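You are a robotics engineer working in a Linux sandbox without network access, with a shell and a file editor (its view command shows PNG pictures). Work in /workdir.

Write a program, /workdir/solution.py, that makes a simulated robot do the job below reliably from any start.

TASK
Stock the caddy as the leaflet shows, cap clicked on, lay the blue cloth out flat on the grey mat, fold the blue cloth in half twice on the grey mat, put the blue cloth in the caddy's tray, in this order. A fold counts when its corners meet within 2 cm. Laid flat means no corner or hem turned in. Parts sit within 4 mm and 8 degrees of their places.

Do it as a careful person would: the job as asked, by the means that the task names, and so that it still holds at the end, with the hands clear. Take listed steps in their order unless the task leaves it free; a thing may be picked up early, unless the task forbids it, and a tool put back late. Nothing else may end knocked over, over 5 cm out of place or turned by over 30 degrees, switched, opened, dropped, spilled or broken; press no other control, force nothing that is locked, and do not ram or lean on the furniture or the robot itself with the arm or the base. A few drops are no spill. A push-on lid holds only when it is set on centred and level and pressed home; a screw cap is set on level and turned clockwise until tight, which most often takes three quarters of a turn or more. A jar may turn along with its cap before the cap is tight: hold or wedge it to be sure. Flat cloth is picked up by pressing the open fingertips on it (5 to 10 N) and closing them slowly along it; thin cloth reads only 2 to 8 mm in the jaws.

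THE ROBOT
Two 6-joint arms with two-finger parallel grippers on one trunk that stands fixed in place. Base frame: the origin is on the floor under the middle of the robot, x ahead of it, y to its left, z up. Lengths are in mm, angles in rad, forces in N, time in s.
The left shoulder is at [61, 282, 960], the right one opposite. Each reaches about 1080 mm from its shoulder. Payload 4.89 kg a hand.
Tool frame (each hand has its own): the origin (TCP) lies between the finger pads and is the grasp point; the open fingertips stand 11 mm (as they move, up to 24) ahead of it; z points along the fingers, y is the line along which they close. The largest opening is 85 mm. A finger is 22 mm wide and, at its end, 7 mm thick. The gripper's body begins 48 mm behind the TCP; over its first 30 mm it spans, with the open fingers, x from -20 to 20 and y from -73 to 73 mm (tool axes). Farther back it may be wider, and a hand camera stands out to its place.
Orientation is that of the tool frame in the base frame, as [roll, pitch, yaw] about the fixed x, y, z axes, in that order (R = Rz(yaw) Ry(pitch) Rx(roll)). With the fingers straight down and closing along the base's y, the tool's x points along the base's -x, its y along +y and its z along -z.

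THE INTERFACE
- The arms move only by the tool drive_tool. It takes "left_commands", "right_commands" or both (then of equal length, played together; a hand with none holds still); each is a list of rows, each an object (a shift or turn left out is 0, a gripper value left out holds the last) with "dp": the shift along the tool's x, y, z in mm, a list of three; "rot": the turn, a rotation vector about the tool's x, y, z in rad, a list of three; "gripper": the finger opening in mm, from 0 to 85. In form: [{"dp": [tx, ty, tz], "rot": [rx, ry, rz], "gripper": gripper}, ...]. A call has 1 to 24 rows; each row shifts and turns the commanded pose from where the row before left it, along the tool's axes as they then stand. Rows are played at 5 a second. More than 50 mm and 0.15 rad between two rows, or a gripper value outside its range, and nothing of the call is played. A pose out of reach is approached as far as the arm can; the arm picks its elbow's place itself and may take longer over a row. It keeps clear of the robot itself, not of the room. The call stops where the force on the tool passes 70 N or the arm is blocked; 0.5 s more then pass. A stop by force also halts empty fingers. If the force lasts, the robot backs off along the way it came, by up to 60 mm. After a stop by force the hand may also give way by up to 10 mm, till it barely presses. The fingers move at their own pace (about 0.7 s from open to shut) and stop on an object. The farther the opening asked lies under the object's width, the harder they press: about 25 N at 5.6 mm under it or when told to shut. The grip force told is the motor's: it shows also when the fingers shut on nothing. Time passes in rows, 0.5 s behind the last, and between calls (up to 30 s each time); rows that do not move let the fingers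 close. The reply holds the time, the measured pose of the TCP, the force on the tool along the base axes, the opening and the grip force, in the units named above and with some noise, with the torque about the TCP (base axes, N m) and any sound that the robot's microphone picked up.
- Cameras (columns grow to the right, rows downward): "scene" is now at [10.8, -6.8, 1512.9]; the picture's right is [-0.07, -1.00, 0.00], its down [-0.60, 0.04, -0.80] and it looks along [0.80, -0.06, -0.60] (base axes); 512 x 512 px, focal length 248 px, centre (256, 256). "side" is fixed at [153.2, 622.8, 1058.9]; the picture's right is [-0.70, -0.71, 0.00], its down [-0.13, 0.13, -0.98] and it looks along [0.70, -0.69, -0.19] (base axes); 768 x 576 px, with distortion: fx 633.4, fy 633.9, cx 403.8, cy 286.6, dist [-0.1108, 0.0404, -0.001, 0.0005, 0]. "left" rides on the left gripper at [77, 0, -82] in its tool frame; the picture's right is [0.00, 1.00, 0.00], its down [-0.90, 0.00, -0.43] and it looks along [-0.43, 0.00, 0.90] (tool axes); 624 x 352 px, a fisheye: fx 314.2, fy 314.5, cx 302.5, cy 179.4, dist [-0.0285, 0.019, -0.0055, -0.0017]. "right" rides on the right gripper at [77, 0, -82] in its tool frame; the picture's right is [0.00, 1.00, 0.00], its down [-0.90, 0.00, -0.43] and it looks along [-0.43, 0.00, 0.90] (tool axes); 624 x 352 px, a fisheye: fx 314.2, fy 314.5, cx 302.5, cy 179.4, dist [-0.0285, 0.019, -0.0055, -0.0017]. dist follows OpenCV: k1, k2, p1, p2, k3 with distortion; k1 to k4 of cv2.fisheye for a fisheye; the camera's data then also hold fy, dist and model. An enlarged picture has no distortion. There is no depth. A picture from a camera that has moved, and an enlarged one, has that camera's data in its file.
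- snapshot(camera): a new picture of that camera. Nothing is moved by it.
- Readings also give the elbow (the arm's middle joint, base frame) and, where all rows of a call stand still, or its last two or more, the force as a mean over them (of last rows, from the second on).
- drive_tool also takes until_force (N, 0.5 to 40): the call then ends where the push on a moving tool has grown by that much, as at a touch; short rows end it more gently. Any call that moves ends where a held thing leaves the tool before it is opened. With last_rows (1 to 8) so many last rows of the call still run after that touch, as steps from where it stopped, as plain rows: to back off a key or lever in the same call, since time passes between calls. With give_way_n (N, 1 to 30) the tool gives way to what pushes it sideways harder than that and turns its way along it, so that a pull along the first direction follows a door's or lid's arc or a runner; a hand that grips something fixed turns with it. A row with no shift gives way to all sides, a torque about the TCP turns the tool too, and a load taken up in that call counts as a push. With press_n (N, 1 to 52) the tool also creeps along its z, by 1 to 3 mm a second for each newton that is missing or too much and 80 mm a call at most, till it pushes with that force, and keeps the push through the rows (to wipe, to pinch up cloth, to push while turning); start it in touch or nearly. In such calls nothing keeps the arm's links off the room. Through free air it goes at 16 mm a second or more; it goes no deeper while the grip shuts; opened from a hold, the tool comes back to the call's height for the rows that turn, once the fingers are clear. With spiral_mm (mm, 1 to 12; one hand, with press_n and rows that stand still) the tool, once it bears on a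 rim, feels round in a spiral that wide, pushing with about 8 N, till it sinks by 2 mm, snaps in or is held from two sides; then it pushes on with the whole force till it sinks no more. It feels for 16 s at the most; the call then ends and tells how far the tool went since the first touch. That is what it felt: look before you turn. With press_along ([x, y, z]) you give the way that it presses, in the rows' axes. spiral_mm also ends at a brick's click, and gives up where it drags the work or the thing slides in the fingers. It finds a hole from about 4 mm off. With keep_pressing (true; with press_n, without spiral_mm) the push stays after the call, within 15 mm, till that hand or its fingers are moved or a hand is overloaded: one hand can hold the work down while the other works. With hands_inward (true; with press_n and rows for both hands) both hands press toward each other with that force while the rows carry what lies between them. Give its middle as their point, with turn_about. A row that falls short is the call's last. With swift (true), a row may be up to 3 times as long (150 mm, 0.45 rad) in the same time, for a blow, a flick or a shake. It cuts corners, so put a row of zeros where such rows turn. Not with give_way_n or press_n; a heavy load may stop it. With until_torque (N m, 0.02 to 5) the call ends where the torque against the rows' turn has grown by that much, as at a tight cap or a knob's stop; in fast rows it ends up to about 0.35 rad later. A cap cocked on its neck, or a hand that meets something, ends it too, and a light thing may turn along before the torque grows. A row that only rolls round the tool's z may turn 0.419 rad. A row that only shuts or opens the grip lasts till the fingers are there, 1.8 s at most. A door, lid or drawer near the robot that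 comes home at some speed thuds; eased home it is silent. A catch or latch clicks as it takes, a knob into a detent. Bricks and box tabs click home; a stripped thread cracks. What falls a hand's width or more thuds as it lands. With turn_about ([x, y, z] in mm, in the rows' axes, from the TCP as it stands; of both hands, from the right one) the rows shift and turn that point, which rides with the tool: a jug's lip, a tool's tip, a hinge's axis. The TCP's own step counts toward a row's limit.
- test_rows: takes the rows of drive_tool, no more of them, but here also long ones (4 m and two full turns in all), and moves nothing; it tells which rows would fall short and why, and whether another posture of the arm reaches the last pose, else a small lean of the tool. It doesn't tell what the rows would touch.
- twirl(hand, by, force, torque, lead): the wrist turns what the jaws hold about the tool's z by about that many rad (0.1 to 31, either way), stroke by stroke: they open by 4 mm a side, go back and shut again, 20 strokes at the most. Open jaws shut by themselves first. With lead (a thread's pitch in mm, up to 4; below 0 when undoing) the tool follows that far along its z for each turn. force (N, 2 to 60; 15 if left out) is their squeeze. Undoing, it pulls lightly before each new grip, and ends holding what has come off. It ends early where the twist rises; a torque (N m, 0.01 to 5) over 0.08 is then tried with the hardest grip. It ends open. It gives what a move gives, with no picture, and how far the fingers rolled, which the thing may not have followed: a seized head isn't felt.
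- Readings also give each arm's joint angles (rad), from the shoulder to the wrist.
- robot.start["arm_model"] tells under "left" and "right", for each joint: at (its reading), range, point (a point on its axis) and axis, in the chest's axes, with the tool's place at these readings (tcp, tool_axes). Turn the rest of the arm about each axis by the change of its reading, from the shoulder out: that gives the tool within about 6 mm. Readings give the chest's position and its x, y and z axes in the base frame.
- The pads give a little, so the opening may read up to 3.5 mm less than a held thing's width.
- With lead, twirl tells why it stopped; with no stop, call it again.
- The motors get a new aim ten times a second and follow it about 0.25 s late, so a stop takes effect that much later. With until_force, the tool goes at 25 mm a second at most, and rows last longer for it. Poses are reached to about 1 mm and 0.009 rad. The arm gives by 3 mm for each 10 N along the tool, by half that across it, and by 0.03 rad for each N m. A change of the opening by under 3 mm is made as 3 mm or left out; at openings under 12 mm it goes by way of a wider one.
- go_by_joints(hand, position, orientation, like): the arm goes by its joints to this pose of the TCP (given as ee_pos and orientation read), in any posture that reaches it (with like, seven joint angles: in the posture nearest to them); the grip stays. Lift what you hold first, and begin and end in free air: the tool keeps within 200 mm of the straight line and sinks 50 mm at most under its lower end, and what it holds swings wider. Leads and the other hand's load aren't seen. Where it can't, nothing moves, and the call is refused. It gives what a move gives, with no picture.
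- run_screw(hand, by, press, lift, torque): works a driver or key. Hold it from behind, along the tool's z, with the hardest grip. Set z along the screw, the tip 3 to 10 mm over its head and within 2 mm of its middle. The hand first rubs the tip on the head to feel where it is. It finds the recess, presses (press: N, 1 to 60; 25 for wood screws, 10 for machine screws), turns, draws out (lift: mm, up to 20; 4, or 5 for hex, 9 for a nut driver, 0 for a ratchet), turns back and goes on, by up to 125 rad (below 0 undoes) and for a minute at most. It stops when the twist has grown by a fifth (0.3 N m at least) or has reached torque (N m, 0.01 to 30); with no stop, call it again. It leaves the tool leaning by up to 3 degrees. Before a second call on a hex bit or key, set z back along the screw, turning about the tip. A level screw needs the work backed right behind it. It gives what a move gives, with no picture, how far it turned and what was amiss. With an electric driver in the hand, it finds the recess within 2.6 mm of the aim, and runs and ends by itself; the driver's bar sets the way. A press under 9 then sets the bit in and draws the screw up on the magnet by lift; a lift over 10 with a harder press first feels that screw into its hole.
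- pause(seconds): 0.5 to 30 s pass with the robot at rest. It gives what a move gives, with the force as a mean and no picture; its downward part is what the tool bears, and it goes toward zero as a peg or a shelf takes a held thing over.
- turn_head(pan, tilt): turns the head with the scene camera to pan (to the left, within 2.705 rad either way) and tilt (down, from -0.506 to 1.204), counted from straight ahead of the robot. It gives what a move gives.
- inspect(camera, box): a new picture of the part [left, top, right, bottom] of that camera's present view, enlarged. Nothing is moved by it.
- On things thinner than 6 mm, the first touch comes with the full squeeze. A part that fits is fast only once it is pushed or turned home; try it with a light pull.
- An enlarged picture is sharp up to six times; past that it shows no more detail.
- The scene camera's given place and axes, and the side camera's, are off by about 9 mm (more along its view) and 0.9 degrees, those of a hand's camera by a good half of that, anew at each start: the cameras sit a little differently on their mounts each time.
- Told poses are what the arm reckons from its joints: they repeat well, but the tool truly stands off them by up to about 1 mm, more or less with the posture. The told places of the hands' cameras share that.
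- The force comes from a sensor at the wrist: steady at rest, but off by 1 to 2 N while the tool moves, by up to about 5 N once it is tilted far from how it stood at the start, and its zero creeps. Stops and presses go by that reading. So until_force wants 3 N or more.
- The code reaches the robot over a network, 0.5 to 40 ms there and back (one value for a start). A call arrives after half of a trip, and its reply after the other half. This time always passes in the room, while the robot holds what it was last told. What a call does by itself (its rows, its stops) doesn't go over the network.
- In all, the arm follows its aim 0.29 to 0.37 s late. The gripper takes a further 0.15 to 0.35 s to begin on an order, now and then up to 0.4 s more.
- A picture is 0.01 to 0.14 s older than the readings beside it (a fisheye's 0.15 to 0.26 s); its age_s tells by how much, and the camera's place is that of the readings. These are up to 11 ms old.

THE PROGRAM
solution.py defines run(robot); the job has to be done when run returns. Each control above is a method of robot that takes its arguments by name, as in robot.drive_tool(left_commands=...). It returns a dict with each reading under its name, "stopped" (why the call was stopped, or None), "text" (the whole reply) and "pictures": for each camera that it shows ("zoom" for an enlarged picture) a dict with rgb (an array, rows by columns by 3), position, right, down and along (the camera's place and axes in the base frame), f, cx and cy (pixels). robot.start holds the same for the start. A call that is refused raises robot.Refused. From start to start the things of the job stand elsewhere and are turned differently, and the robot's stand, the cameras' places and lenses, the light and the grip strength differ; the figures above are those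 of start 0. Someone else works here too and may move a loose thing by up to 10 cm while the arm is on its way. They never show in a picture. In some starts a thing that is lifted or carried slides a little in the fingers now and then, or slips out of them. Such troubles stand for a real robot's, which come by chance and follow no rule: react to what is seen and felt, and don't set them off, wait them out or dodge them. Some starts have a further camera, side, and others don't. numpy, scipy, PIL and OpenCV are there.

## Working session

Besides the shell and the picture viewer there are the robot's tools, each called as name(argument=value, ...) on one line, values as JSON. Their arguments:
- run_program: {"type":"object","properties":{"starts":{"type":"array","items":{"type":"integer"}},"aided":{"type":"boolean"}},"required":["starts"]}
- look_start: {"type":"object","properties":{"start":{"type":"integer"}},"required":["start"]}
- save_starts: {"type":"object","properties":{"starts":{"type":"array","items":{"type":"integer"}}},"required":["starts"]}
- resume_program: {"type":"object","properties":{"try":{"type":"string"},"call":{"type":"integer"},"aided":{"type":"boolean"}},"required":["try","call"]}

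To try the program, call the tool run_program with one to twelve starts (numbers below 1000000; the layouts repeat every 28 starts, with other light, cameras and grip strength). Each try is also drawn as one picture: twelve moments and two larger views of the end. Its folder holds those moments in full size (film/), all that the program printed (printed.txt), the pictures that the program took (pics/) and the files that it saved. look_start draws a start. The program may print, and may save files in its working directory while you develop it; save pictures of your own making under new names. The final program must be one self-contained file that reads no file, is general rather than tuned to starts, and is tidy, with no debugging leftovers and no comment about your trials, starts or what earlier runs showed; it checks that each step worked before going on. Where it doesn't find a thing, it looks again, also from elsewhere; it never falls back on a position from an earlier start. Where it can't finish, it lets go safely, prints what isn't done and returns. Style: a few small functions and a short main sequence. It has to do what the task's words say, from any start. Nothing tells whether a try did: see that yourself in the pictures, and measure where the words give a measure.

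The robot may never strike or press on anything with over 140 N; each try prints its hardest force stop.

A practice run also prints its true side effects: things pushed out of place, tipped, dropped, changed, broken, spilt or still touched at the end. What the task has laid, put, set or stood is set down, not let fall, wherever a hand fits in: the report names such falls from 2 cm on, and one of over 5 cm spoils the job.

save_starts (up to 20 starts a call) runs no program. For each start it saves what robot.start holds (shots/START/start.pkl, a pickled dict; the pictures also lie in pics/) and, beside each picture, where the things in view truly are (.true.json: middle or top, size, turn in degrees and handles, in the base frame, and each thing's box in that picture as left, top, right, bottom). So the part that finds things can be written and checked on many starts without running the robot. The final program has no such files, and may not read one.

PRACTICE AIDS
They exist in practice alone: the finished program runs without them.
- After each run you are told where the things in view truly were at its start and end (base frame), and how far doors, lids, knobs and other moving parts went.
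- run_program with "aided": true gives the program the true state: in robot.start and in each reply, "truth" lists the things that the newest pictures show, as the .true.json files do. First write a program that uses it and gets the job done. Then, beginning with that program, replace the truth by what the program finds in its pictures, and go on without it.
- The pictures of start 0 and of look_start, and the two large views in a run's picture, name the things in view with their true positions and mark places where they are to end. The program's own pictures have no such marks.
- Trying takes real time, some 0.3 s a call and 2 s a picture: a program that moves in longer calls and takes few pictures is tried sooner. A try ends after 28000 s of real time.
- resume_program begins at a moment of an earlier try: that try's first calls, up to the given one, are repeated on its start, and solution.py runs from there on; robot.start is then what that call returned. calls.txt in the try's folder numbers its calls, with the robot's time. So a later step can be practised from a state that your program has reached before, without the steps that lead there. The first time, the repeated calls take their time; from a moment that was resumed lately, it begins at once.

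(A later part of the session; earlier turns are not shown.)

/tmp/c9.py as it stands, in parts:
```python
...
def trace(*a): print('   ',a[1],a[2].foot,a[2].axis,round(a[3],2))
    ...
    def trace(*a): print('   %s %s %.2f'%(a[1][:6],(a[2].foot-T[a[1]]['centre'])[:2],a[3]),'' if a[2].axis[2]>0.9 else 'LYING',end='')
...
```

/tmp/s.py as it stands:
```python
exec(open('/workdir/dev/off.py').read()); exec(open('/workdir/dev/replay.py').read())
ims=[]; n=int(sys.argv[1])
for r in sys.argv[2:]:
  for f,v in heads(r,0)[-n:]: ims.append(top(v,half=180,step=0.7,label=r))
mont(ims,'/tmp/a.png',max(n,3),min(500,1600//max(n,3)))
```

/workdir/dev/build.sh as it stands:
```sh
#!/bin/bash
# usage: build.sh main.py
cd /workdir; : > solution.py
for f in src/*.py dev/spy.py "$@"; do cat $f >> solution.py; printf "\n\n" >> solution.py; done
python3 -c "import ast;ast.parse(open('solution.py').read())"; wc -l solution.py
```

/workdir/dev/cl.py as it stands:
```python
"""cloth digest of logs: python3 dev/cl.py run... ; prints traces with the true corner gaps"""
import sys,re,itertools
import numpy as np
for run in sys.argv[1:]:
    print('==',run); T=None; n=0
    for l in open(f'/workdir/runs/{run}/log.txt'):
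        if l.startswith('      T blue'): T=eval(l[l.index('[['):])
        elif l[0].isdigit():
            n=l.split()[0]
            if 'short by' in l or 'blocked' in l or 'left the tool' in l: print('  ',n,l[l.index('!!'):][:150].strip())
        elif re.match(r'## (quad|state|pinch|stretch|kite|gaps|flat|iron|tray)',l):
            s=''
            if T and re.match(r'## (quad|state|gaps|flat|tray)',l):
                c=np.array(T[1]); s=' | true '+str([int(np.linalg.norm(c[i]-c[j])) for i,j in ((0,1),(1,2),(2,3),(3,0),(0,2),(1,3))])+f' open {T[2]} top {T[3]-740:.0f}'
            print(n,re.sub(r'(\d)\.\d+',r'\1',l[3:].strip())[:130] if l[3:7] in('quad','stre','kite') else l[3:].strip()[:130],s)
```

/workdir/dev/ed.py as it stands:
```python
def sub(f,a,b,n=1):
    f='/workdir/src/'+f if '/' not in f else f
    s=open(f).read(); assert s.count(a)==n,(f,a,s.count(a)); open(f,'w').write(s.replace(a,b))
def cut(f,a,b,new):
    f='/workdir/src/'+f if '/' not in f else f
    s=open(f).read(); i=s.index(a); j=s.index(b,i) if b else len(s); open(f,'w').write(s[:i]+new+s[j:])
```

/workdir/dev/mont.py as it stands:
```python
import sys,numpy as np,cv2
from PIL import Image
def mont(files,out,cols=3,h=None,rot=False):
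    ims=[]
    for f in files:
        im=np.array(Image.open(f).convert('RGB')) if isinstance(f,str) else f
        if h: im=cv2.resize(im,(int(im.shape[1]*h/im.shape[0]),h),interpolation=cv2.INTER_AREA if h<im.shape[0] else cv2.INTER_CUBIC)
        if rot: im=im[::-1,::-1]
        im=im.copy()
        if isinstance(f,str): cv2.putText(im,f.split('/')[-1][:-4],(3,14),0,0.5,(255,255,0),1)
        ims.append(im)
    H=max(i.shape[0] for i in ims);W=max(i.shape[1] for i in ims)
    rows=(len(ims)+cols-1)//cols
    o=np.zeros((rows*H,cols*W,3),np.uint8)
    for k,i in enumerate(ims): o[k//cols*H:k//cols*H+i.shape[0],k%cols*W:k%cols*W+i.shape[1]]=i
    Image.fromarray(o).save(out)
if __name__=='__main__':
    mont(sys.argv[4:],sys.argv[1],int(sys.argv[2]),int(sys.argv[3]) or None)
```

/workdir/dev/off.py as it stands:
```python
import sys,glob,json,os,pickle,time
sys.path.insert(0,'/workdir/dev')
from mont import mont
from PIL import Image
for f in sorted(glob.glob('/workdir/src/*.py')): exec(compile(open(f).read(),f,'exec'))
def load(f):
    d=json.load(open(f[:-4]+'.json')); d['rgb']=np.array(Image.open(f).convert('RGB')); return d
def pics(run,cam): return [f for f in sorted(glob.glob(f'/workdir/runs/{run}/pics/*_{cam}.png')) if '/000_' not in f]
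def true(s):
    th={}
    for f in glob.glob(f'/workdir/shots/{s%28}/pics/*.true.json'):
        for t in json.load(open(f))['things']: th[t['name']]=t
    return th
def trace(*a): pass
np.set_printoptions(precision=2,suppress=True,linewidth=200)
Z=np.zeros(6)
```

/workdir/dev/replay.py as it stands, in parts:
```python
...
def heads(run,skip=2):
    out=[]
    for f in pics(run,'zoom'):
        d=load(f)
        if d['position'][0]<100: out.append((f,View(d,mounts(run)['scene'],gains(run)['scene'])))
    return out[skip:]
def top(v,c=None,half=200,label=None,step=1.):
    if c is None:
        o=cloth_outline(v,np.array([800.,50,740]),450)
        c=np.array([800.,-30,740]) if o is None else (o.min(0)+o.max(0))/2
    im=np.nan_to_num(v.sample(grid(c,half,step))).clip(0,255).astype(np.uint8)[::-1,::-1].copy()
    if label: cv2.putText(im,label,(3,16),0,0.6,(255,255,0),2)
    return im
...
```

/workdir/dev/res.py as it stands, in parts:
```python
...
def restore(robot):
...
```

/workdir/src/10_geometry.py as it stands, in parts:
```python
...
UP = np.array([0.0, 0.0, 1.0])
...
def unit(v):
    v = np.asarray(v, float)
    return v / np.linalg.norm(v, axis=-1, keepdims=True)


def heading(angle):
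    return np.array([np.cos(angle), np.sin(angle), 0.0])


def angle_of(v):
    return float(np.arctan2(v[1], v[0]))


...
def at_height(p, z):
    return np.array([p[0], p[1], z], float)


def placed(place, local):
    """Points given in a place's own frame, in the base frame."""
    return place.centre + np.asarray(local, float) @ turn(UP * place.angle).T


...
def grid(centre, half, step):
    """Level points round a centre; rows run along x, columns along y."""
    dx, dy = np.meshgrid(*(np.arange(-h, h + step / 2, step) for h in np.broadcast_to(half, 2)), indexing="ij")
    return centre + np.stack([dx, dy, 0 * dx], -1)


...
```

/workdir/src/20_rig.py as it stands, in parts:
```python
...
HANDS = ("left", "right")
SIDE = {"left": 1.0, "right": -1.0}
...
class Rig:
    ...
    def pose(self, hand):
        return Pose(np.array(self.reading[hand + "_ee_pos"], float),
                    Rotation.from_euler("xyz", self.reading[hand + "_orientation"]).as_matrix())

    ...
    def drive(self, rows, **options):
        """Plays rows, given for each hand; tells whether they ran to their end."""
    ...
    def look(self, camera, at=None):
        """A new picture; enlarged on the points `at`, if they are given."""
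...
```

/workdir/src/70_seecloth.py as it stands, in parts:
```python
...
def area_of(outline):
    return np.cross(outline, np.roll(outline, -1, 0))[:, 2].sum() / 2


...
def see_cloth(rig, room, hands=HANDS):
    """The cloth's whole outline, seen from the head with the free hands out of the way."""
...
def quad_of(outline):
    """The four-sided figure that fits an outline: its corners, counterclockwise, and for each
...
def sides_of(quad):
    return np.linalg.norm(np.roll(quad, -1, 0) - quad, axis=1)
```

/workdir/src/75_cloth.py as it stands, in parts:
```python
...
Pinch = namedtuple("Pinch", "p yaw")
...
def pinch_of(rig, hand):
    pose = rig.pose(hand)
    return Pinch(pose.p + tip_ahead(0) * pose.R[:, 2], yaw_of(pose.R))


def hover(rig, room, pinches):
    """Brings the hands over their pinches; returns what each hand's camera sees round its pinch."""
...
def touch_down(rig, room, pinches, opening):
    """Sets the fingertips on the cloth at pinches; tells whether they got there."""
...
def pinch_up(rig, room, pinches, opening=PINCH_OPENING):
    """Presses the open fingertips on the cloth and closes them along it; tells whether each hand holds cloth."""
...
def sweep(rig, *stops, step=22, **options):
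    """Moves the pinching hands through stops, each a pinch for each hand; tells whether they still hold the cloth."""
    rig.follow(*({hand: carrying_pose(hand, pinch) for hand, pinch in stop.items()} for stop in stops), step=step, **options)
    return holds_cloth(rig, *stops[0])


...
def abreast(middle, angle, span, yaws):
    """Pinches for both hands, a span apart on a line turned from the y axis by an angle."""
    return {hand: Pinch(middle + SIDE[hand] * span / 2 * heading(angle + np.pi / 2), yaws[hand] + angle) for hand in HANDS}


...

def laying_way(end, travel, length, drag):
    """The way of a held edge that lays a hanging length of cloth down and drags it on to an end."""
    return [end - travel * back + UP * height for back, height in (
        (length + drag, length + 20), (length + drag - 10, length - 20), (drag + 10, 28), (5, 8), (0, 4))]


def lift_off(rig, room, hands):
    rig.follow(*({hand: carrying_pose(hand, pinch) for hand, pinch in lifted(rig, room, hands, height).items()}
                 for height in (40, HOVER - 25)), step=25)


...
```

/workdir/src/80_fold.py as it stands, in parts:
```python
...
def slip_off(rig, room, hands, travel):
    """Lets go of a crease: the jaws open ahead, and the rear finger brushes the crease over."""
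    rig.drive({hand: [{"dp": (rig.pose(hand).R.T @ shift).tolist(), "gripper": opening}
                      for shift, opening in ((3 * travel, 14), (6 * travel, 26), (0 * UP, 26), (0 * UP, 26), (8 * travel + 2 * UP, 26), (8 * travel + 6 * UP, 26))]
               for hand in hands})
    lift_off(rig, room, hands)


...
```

View /tmp/a.png

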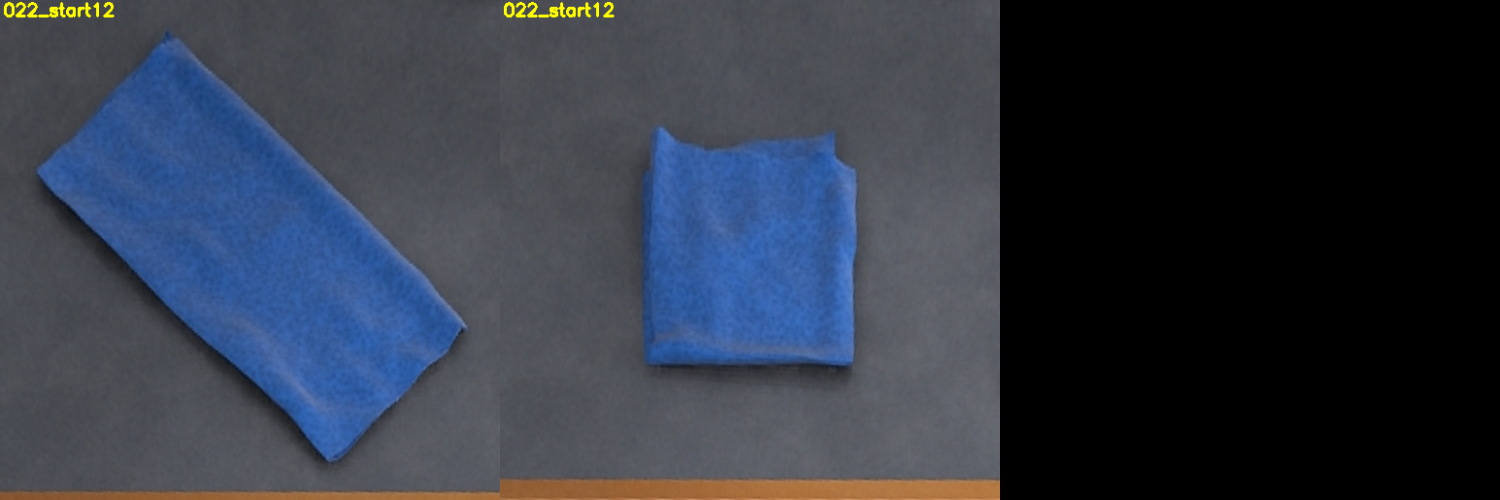

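```bash
cd /workdir; cat > /tmp/e2.py <<'E'
V = {"in": 16, "drag": 25, "open": 54, "step": 6, "press": 6}
def fold2(rig, room, quad, angle, end_angle):
    middles = (quad + np.roll(quad, -1, 0)) / 2
    k = np.argmax(middles @ heading(angle + np.pi / 2))
    line, length = middles[k] - middles[k - 2], np.linalg.norm(middles[k - 1] - middles[k - 3]) / 2 - 15
    yaws = {hand: -SIDE[hand] * np.pi / 2 for hand in HANDS}
    a = angle_of(line) - np.pi / 2; u = unit(line)
    pinches = {"left": Pinch(middles[k] - 9 * u, a + yaws["left"]), "right": Pinch(middles[k - 2] + 18 * u, a + yaws["right"])}
    span = np.linalg.norm(line) - 27
    hover(rig, room, pinches)
    pinch_up(rig, room, {"left": pinches["left"]}, 42)
    sweep(rig, {"left": Pinch(pinches["left"].p + UP * 35 - 3 * u, pinches["left"].yaw)}, step=8)
    rig.look("right", at=grid(pinches["right"].p, 70, 70))
    pinch_up(rig, room, {"right": pinches["right"]}, 42)
    travel = -heading(end_angle)
    room.cloth = placed(room.mat, (-30, 10, 0))
    way = laying_way(room.cloth + travel * length / 2 + UP * 3, travel, length, V["drag"])
    if sweep(rig, abreast(at_height(quad.mean(0), room.level + length + 25), a, span, yaws), step=12) and sweep(rig, *(abreast(p, end_angle, span, yaws) for p in way), step=12):
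        return slip_off(rig, room, HANDS, travel)
def run(robot):
    rig, room = restore(robot)
    for a, b in ((0.79, 0),):
        o = see_cloth(rig, room); quad, strays = quad_of(o); trace("quad", quad[:, :2].ravel(), sides_of(quad), strays)
        fold2(rig, room, quad, a, b)
    o = see_cloth(rig, room); quad, strays = quad_of(o); trace("quad", quad[:, :2].ravel(), sides_of(quad), strays)
E
python3 dev/res.py 020_start12 /tmp/e2.py
```

```text
1485 solution.py
```

resume_program(try="020_start12", call=148, aided=true)

```text
start 12: the program ran to its end; ended at 375 s after 30 calls; force stops 0; side effects: none; picture: runs/023_start12/film.png
truly, at the start (base frame, mm): screen cleaner middle [1013.0, 310.0, 786.0], turned -97.0 degrees; dust blower middle [940.0, 214.0, 796.0], turned -97.0 degrees; lens brush middle [869.0, 226.0, 787.0], turned -82.0 degrees; swab tube middle [901.0, 284.0, 781.0], turned -70.0 degrees; sprayer cap middle [840.0, 173.0, 753.0], turned -73.0 degrees; blue cloth middle [756.0, 256.0, 757.0], its own corners [[801.0, 354.0, 741.0], [755.0, 279.0, 741.0], [644.0, 172.0, 741.0], [820.0, 243.0, 741.0]], 21% lying open; grey mat top [825.0, -50.0, 740.0], turned -90.0 degrees; caddy's tray top [775.0, -372.0, 744.0], turned -90.0 degrees
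truly, at the end (base frame, mm): screen cleaner middle [1013.0, 310.0, 786.0], turned -97.0 degrees; dust blower middle [940.0, 214.0, 796.0], turned -96.0 degrees; lens brush middle [869.0, 226.0, 787.0], turned -82.0 degrees; swab tube middle [901.0, 284.0, 781.0], turned -70.0 degrees; sprayer cap middle [840.0, 173.0, 753.0], turned -73.0 degrees; blue cloth middle [779.0, -42.0, 748.0], its own corners [[774.0, -95.0, 741.0], [850.0, -107.0, 741.0], [860.0, -101.0, 743.0], [848.0, -104.0, 743.0]], 25% lying open; grey mat top [825.0, -50.0, 740.0], turned -90.0 degrees; caddy's tray top [775.0, -372.0, 744.0], turned -90.0 degrees; screen care caddy middle [800.0, -372.0, 753.0], turned -90.0 degrees
```

```bash
cd /workdir; python3 dev/cl.py 023_start12; grep -A30 "^## pinch" runs/023_start12/log.txt | cut -c1-170 | grep -v "^ *T l" | head -26; cat > /tmp/s2.py <<'E'
exec(open('/workdir/dev/off.py').read()); exec(open('/workdir/dev/replay.py').read())
r=sys.argv[1]
ims=[load(f)['rgb'] for f in pics(r,'zoom')[-2:-1]]+[top(heads(r,0)[-1][1],half=130,step=0.5)]
mont(ims,'/tmp/a.png',2,500)
E
python3 /tmp/s2.py 023_start12
```

```text
== 023_start12
1 quad [ 642  -98  743 -197  954   18  850  116] [141 302 142 299] [2 6 2 2] 
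11 pinch {'left': (6.4, 2.4)} 
19 pinch {'right': (7.5, 18.6)} 
27 quad [ 706   30  710 -117  861 -110  855   39] [148 150 150 149] [2 3  9 5]  | true [76, 11, 12, 74, 86, 4] open 0.25 top 22
## pinch {'left': (6.4, 2.4)}
12 339.2 drive left=5 l[754.5, 1.3, 798.4] F[-0.4, 0.3, -0.9] w4.0 g19.7
      T blue cloth [[789.0, -35.0, 749.0], [[728.0, -176.0, 742.0], [735.0, -174.0, 741.0], [929.0, 35.0, 745.0], [927.0, 28.0, 743.0]], 0.45, 789.0]
13 None inspe camera=right box=[148, 0, 463, 288]
14 340.7 drive right=4 r[835.4, -77.2, 809.1] F[0.0, 0.3, 0.1] w42.0 g0.1
15 342.0 drive right=3 r[836.3, -77.4, 809.1] F[-0.3, 0.0, 0.0] w42.0 g0.1
16 343.4 drive right=4 r[835.7, -76.8, 770.7] F[-0.3, 0.0, 0.3] w42.0 g0.1
      T blue cloth [[789.0, -35.0, 749.0], [[728.0, -175.0, 742.0], [735.0, -174.0, 741.0], [929.0, 35.0, 745.0], [927.0, 28.0, 743.0]], 0.45, 789.0]
17 345.9 drive right=9 press_n=7 r[836.1, -76.4, 765.4] F[-0.9, -0.7, 6.0] w42.4 g1.2
      T blue cloth [[789.0, -35.0, 748.0], [[728.0, -175.0, 742.0], [735.0, -174.0, 741.0], [928.0, 36.0, 745.0], [927.0, 28.0, 743.0]], 0.45, 788.0]
18 350.2 drive right=8 press_n=6 r[836.0, -76.3, 768.0] F[0.5, -0.6, 7.2] w8.1 g19.8
      T blue cloth [[792.0, -36.0, 747.0], [[746.0, -171.0, 743.0], [750.0, -170.0, 741.0], [927.0, 22.0, 745.0], [922.0, 13.0, 741.0]], 0.42, 788.0]
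19 352.0 drive right=6 press_n=2 r[835.6, -76.0, 769.4] F[0.6, -0.4, 2.7] w7.5 g18.6
      T blue cloth [[792.0, -36.0, 747.0], [[747.0, -171.0, 743.0], [750.0, -170.0, 741.0], [927.0, 22.0, 745.0], [922.0, 13.0, 741.0]], 0.42, 788.0]
## pinch {'right': (7.5, 18.6)}
20 355.3 drive left=13 right=13 l[756.8, -0.8, 924.2] F[-0.2, 0.5, -1.1] w4.0 g20.0 r[838.3, -81.6, 924.3] F[0.2, 0.0, -0.1] w4.0 g10.9
      T blue cloth [[800.0, -44.0, 840.0], [[839.0, -104.0, 775.0], [841.0, -99.0, 772.0], [849.0, -82.0, 761.0], [854.0, -79.0, 778.0]], 0.07, 920.0]
21 360.8 drive left=24 right=24 l[797.8, 17.3, 823.4] F[0.0, 0.4, -0.7] w3.6 g19.6 r[797.9, -98.3, 822.5] F[0.4, -0.1, -0.2] w4.0 g12.6
      T blue cloth [[839.0, -45.0, 768.0], [[820.0, -106.0, 741.0], [880.0, -113.0, 741.0], [888.0, -110.0, 741.0], [902.0, -112.0, 743.0]], 0.19, 819.0]
22 363.2 drive left=9 right=9 l[728.2, 16.7, 773.3] F[0.8, 0.2, 1.7] w4.0 g19.3 r[727.1, -98.4, 774.5] F[0.6, 0.3, 3.7] w4.8 g13.9
      T blue cloth [[781.0, -43.0, 749.0], [[774.0, -96.0, 741.0], [850.0, -109.0, 741.0], [861.0, -103.0, 743.0], [849.0, -106.0, 743.0]], 0.22, 770.0]
23 365.2 drive left=6 right=6 l[703.2, 16.6, 779.9] F[0.1, 0.4, -1.2] w26.0 g0.0 r[702.0, -98.3, 779.7] F[-0.1, -0.3, 0.3] w25.6 g0.0
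      T blue cloth [[779.0, -42.0, 748.0], [[774.0, -95.0, 741.0], [850.0, -107.0, 741.0], [860.0, -101.0, 743.0], [848.0, -104.0, 743.0]], 0.25, 762.0]
24 367.1 drive left=6 right=6 l[702.9, 16.8, 890.1] F[-0.3, 0.4, -1.1] w26.0 g0.0 r[702.2, -97.9, 890.1] F[-0.1, -0.1, -0.2] w25.6 g0.0
25 370.8 drive left=15 l[601.3, 480.1, 1100.7] F[-0.1, -0.1, -0.6] w26.0 g0.0
26 374.4 drive right=15 r[599.1, -480.7, 1098.5] F[0.2, 0.0, 0.0] w25.6 g0.1
```

View /tmp/a.png

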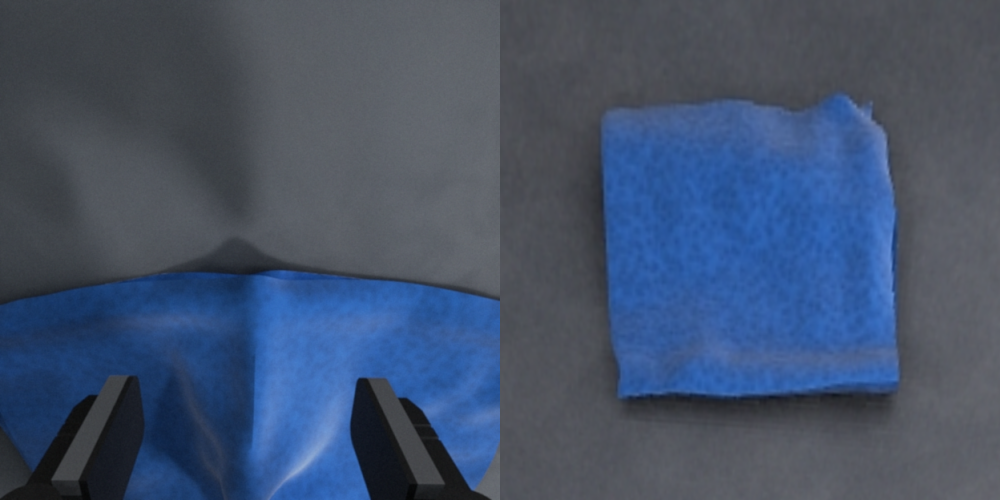

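```bash
cd /workdir; cat > /tmp/p.py <<'E'
exec(open('/workdir/dev/ed.py').read())
cut('75_cloth.py','def laying_way','def lift_off','''def laying_way(end, travel, length):
    """The way of a held edge that brushes the hanging hem back, lays the cloth down and drags it on to an end."""
    return [end - travel * back + UP * height for back, height in (
        (length + 90, length + 8), (length + 10, length - 22), (30, 26), (0, 6))]


''')
sub('/tmp/e2.py','''    room.cloth = placed(room.mat, (-30, 10, 0))
    way = laying_way(room.cloth + travel * length / 2 + UP * 3, travel, length, V["drag"])''','''    room.cloth = placed(room.mat, (-60, -40, 0))
    way = laying_way(room.cloth + travel * length / 2 + UP * 3, travel, length)''')
sub('/tmp/e2.py','((0.79, 0),)','((0.79, 0.79),)')
E
python3 /tmp/p.py; python3 dev/res.py 020_start12 /tmp/e2.py
```

```text
1485 solution.py
```

resume_program(try="020_start12", call=148, aided=true)

```text
start 12: the program ran to its end; ended at 375 s after 31 calls; force stops 0; side effects: none; picture: runs/024_start12/film.png
truly, at the start (base frame, mm): screen cleaner middle [1013.0, 310.0, 786.0], turned -97.0 degrees; dust blower middle [940.0, 214.0, 796.0], turned -97.0 degrees; lens brush middle [869.0, 226.0, 787.0], turned -82.0 degrees; swab tube middle [901.0, 284.0, 781.0], turned -70.0 degrees; sprayer cap middle [840.0, 173.0, 753.0], turned -73.0 degrees; blue cloth middle [756.0, 256.0, 757.0], its own corners [[801.0, 354.0, 741.0], [755.0, 279.0, 741.0], [644.0, 172.0, 741.0], [820.0, 243.0, 741.0]], 21% lying open; grey mat top [825.0, -50.0, 740.0], turned -90.0 degrees; caddy's tray top [775.0, -372.0, 744.0], turned -90.0 degrees
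truly, at the end (base frame, mm): screen cleaner middle [1013.0, 310.0, 786.0], turned -97.0 degrees; dust blower middle [940.0, 214.0, 796.0], turned -96.0 degrees; lens brush middle [869.0, 226.0, 787.0], turned -82.0 degrees; swab tube middle [901.0, 284.0, 781.0], turned -70.0 degrees; sprayer cap middle [840.0, 173.0, 753.0], turned -73.0 degrees; blue cloth middle [753.0, -86.0, 746.0], its own corners [[847.0, -85.0, 753.0], [806.0, -41.0, 741.0], [826.0, -41.0, 775.0], [849.0, -96.0, 745.0]], 29% lying open; grey mat top [825.0, -50.0, 740.0], turned -90.0 degrees; caddy's tray top [775.0, -372.0, 744.0], turned -90.0 degrees; screen care caddy middle [800.0, -372.0, 753.0], turned -90.0 degrees
```

```bash
cd /workdir; r=$(ls runs | tail -1); python3 dev/cl.py $r; grep -A30 "^## pinch {'r" runs/$r/log.txt | cut -c1-170 | grep -v "^ *T l" | head -10; tail -1 runs/$r/calls.txt; python3 /tmp/s.py 1 $r
```

```text
== 024_start12
1 quad [ 642  -98  743  -197  953   18  850  116] [141 301 142 298] [2 6 2 3] 
12 pinch {'left': (6.8, 2.8)} 
20 pinch {'right': (10.0, 16.5)} 
28 quad [ 655 -114  762 -209  891   -54  732   17] [143 201 174  152] [ 6  5 34  4]  | true [61, 39, 66, 13, 53, 69] open 0.29 top 35
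## pinch {'right': (10.0, 16.5)}
21 354.2 drive left=14 right=14 l[757.6, -1.5, 924.2] F[-0.3, 0.2, -1.1] w4.0 g19.9 r[838.9, -79.6, 924.5] F[0.0, 0.3, -0.2] w10.0 g16.0
      T blue cloth [[794.0, -35.0, 833.0], [[824.0, -102.0, 766.0], [801.0, -61.0, 741.0], [840.0, -29.0, 741.0], [847.0, -83.0, 779.0]], 0.1, 915.0]
22 359.7 drive left=24 right=24 l[734.9, -40.4, 834.3] F[0.0, 0.9, -0.4] w4.0 g20.1 r[816.4, -121.4, 833.4] F[0.3, 0.2, 0.0] w10.0 g16.3
      T blue cloth [[800.0, -42.0, 772.0], [[870.0, -69.0, 753.0], [815.0, -33.0, 741.0], [851.0, -4.0, 754.0], [867.0, -47.0, 741.0]], 0.2, 825.0]
23 362.3 drive left=10 right=10 l[675.9, -99.3, 774.0] F[0.5, 0.5, 0.5] w4.0 g19.6 r[757.3, -181.1, 773.5] F[0.4, 0.5, 0.0] w10.0 g16.2
      T blue cloth [[754.0, -85.0, 748.0], [[848.0, -85.0, 753.0], [806.0, -41.0, 741.0], [825.0, -40.0, 775.0], [848.0, -97.0, 745.0]], 0.26, 775.0]
24 364.2 drive left=6 right=6 l[658.4, -116.4, 781.5] F[-0.2, 0.5, -1.0] w26.0 g0.1 r[740.0, -198.5, 781.5] F[0.0, 0.1, 0.1] w26.0 g0.0
      T blue cloth [[753.0, -86.0, 746.0], [[847.0, -85.0, 753.0], [806.0, -41.0, 741.0], [826.0, -41.0, 775.0], [849.0, -96.0, 745.0]], 0.29, 775.0]
25 365.9 drive left=5 right=5 l[659.0, -116.5, 889.4] F[-0.3, 0.6, -0.8] w26.0 g0.0 r[740.2, -198.6, 889.2] F[-0.1, -0.4, -0.2] w26.0 g0.1
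179 374.6 s inspect
```

View /tmp/a.png

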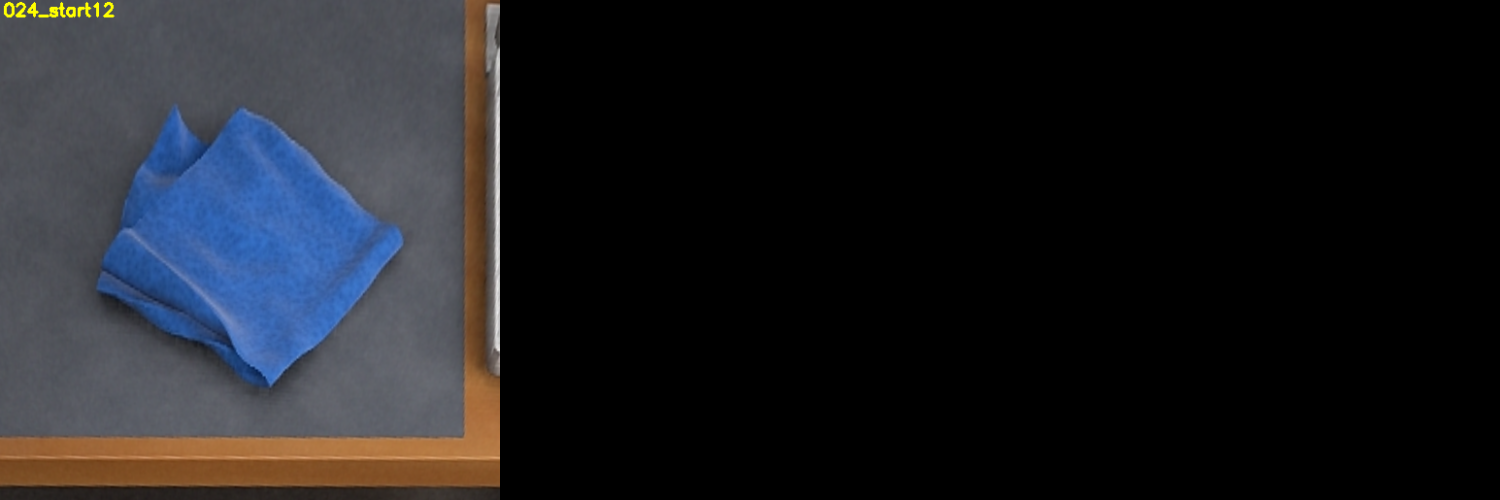

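```bash
cd /workdir; cat > /tmp/e5.py <<'E'
V = {}
def wipe(rig, room, quad):
    c = quad.mean(0)
    for k in (0, 1):
        ends = dict(zip(HANDS, sorted((quad[k], quad[k + 2]), key=lambda p: -p[1])))
        u = unit(ends["left"] - ends["right"]); a = angle_of(u) - np.pi / 2
        pinches = {h: Pinch(ends[h] - SIDE[h] * 62 * u, a) for h in HANDS}
        hover(rig, room, pinches)
        touch_down(rig, room, pinches, 0)
        for hand, other in (HANDS, HANDS[::-1]):
            rig.drive({other: [{}] * 6}, press_n=11, keep_pressing=True)
            rig.drive({hand: [{}] * 4}, press_n=3)
            R = rig.pose(hand).R
            rig.drive({hand: [{"dp": (R.T @ u * SIDE[hand] * 5).tolist()}] * 14}, press_n=3)
            now = pinch_of(rig, hand)
            sweep(rig, {hand: Pinch(now.p + UP * 25, now.yaw)})
            if hand == "left": touch_down(rig, room, {hand: pinches[hand]}, 0)
        lift_off(rig, room, HANDS)
        o = see_cloth(rig, room); q, strays = quad_of(o); trace("state", area_of(o) / 9e4, sides_of(q), strays)
def run(robot):
    rig, room = restore(robot)
    o = see_cloth(rig, room); quad, strays = quad_of(o); trace("state", area_of(o) / 9e4, sides_of(quad), strays)
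    wipe(rig, room, quad)
E
python3 dev/res.py 015_start9 /tmp/e5.py
```

```text
1483 solution.py
```

resume_program(try="015_start9", call=126, aided=true)

```text
start 9: the program ran to its end; ended at 368 s after 52 calls; force stops 0; side effects: none; picture: runs/025_start9/film.png
truly, at the start (base frame, mm): screen cleaner middle [833.0, 190.0, 786.0], turned -98.0 degrees; dust blower middle [927.0, 246.0, 796.0], turned -68.0 degrees; lens brush middle [978.0, 187.0, 787.0], turned -103.0 degrees; swab tube middle [858.0, 281.0, 781.0], turned -81.0 degrees; sprayer cap middle [899.0, 161.0, 753.0], turned -85.0 degrees; blue cloth middle [756.0, 256.0, 757.0], its own corners [[801.0, 354.0, 741.0], [755.0, 279.0, 741.0], [644.0, 172.0, 741.0], [820.0, 243.0, 741.0]], 21% lying open; grey mat top [825.0, -50.0, 740.0], turned -90.0 degrees; caddy's tray top [775.0, -372.0, 744.0], turned -90.0 degrees
truly, at the end (base frame, mm): screen cleaner middle [833.0, 190.0, 786.0], turned -98.0 degrees; dust blower middle [927.0, 246.0, 796.0], turned -68.0 degrees; lens brush middle [978.0, 187.0, 787.0], turned -103.0 degrees; swab tube middle [858.0, 281.0, 781.0], turned -81.0 degrees; sprayer cap middle [899.0, 161.0, 753.0], turned -85.0 degrees; blue cloth middle [834.0, -17.0, 744.0], its own corners [[918.0, -172.0, 741.0], [984.0, 110.0, 745.0], [701.0, 127.0, 741.0], [696.0, -138.0, 748.0]], 82% lying open; grey mat top [825.0, -50.0, 740.0], turned -90.0 degrees; caddy's tray top [775.0, -372.0, 744.0], turned -90.0 degrees; screen care caddy middle [800.0, -372.0, 753.0], turned -90.0 degrees
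```

```bash
cd /workdir; python3 dev/res.py 015_start1 /tmp/e5.py
```

```text
1483 solution.py
```

resume_program(try="015_start1", call=126, aided=true)

```text
start 1: the program ran to its end; ended at 360 s after 51 calls; force stops 0; side effects: none; picture: runs/026_start1/film.png
truly, at the start (base frame, mm): screen cleaner middle [1001.0, 185.0, 786.0], turned -68.0 degrees; dust blower middle [864.0, 264.0, 796.0], turned -91.0 degrees; lens brush middle [948.0, 209.0, 787.0], turned -77.0 degrees; swab tube middle [855.0, 364.0, 781.0], turned -53.0 degrees; sprayer cap middle [856.0, 199.0, 753.0], turned -101.0 degrees; blue cloth middle [756.0, 256.0, 757.0], its own corners [[801.0, 354.0, 741.0], [755.0, 279.0, 741.0], [644.0, 172.0, 741.0], [820.0, 243.0, 741.0]], 21% lying open; grey mat top [825.0, -50.0, 740.0], turned -90.0 degrees; caddy's tray top [775.0, -372.0, 744.0], turned -90.0 degrees; screen care caddy middle [800.0, -372.0, 753.0], turned -90.0 degrees
truly, at the end (base frame, mm): screen cleaner middle [1001.0, 185.0, 786.0], turned -68.0 degrees; dust blower middle [864.0, 264.0, 796.0], turned -91.0 degrees; lens brush middle [948.0, 209.0, 787.0], turned -77.0 degrees; swab tube middle [855.0, 364.0, 781.0], turned -53.0 degrees; sprayer cap middle [856.0, 199.0, 753.0], turned -101.0 degrees; blue cloth middle [783.0, -25.0, 742.0], its own corners [[907.0, -193.0, 744.0], [633.0, -146.0, 741.0], [652.0, 143.0, 745.0], [903.0, 63.0, 741.0]], 87% lying open; grey mat top [825.0, -50.0, 740.0], turned -90.0 degrees; caddy's tray top [775.0, -372.0, 744.0], turned -90.0 degrees; screen care caddy middle [800.0, -372.0, 753.0], turned -90.0 degrees
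```

```bash
cd /workdir; r=$(ls runs | tail -2); python3 dev/cl.py $r; python3 /tmp/s.py 3 $r
```

```text
== 025_start9
1 state 0.912 [286.98 280.73 297.16 282.15] [2.21 9.01 3.64 3.08] 
25 state 0.729 [233.25 237.8  283.54 285.99] [10.01 14.16 21.61 12.65]  | true [246, 285, 281, 212, 399, 317] open 0.74 top 29
49 state 0.824 [258.55 287.28 275.44 267.63] [ 7.08  9.69  7.35 10.51]  | true [289, 283, 265, 224, 369, 380] open 0.82 top 20
== 026_start1
1 state 0.924 [283.15 288.46 291.21 297.21] [ 4.4   4.55 21.61  9.12] 
25 state 0.873 [278.92 278.28 283.18 286.87] [ 4.4   4.93 19.49  2.85]  | true [278, 283, 259, 259, 379, 384] open 0.89 top 12
48 state 0.857 [275.93 270.75 280.14 289.41] [ 6.07  5.32 15.01  3.9 ]  | true [278, 289, 263, 256, 421, 341] open 0.87 top 11
```

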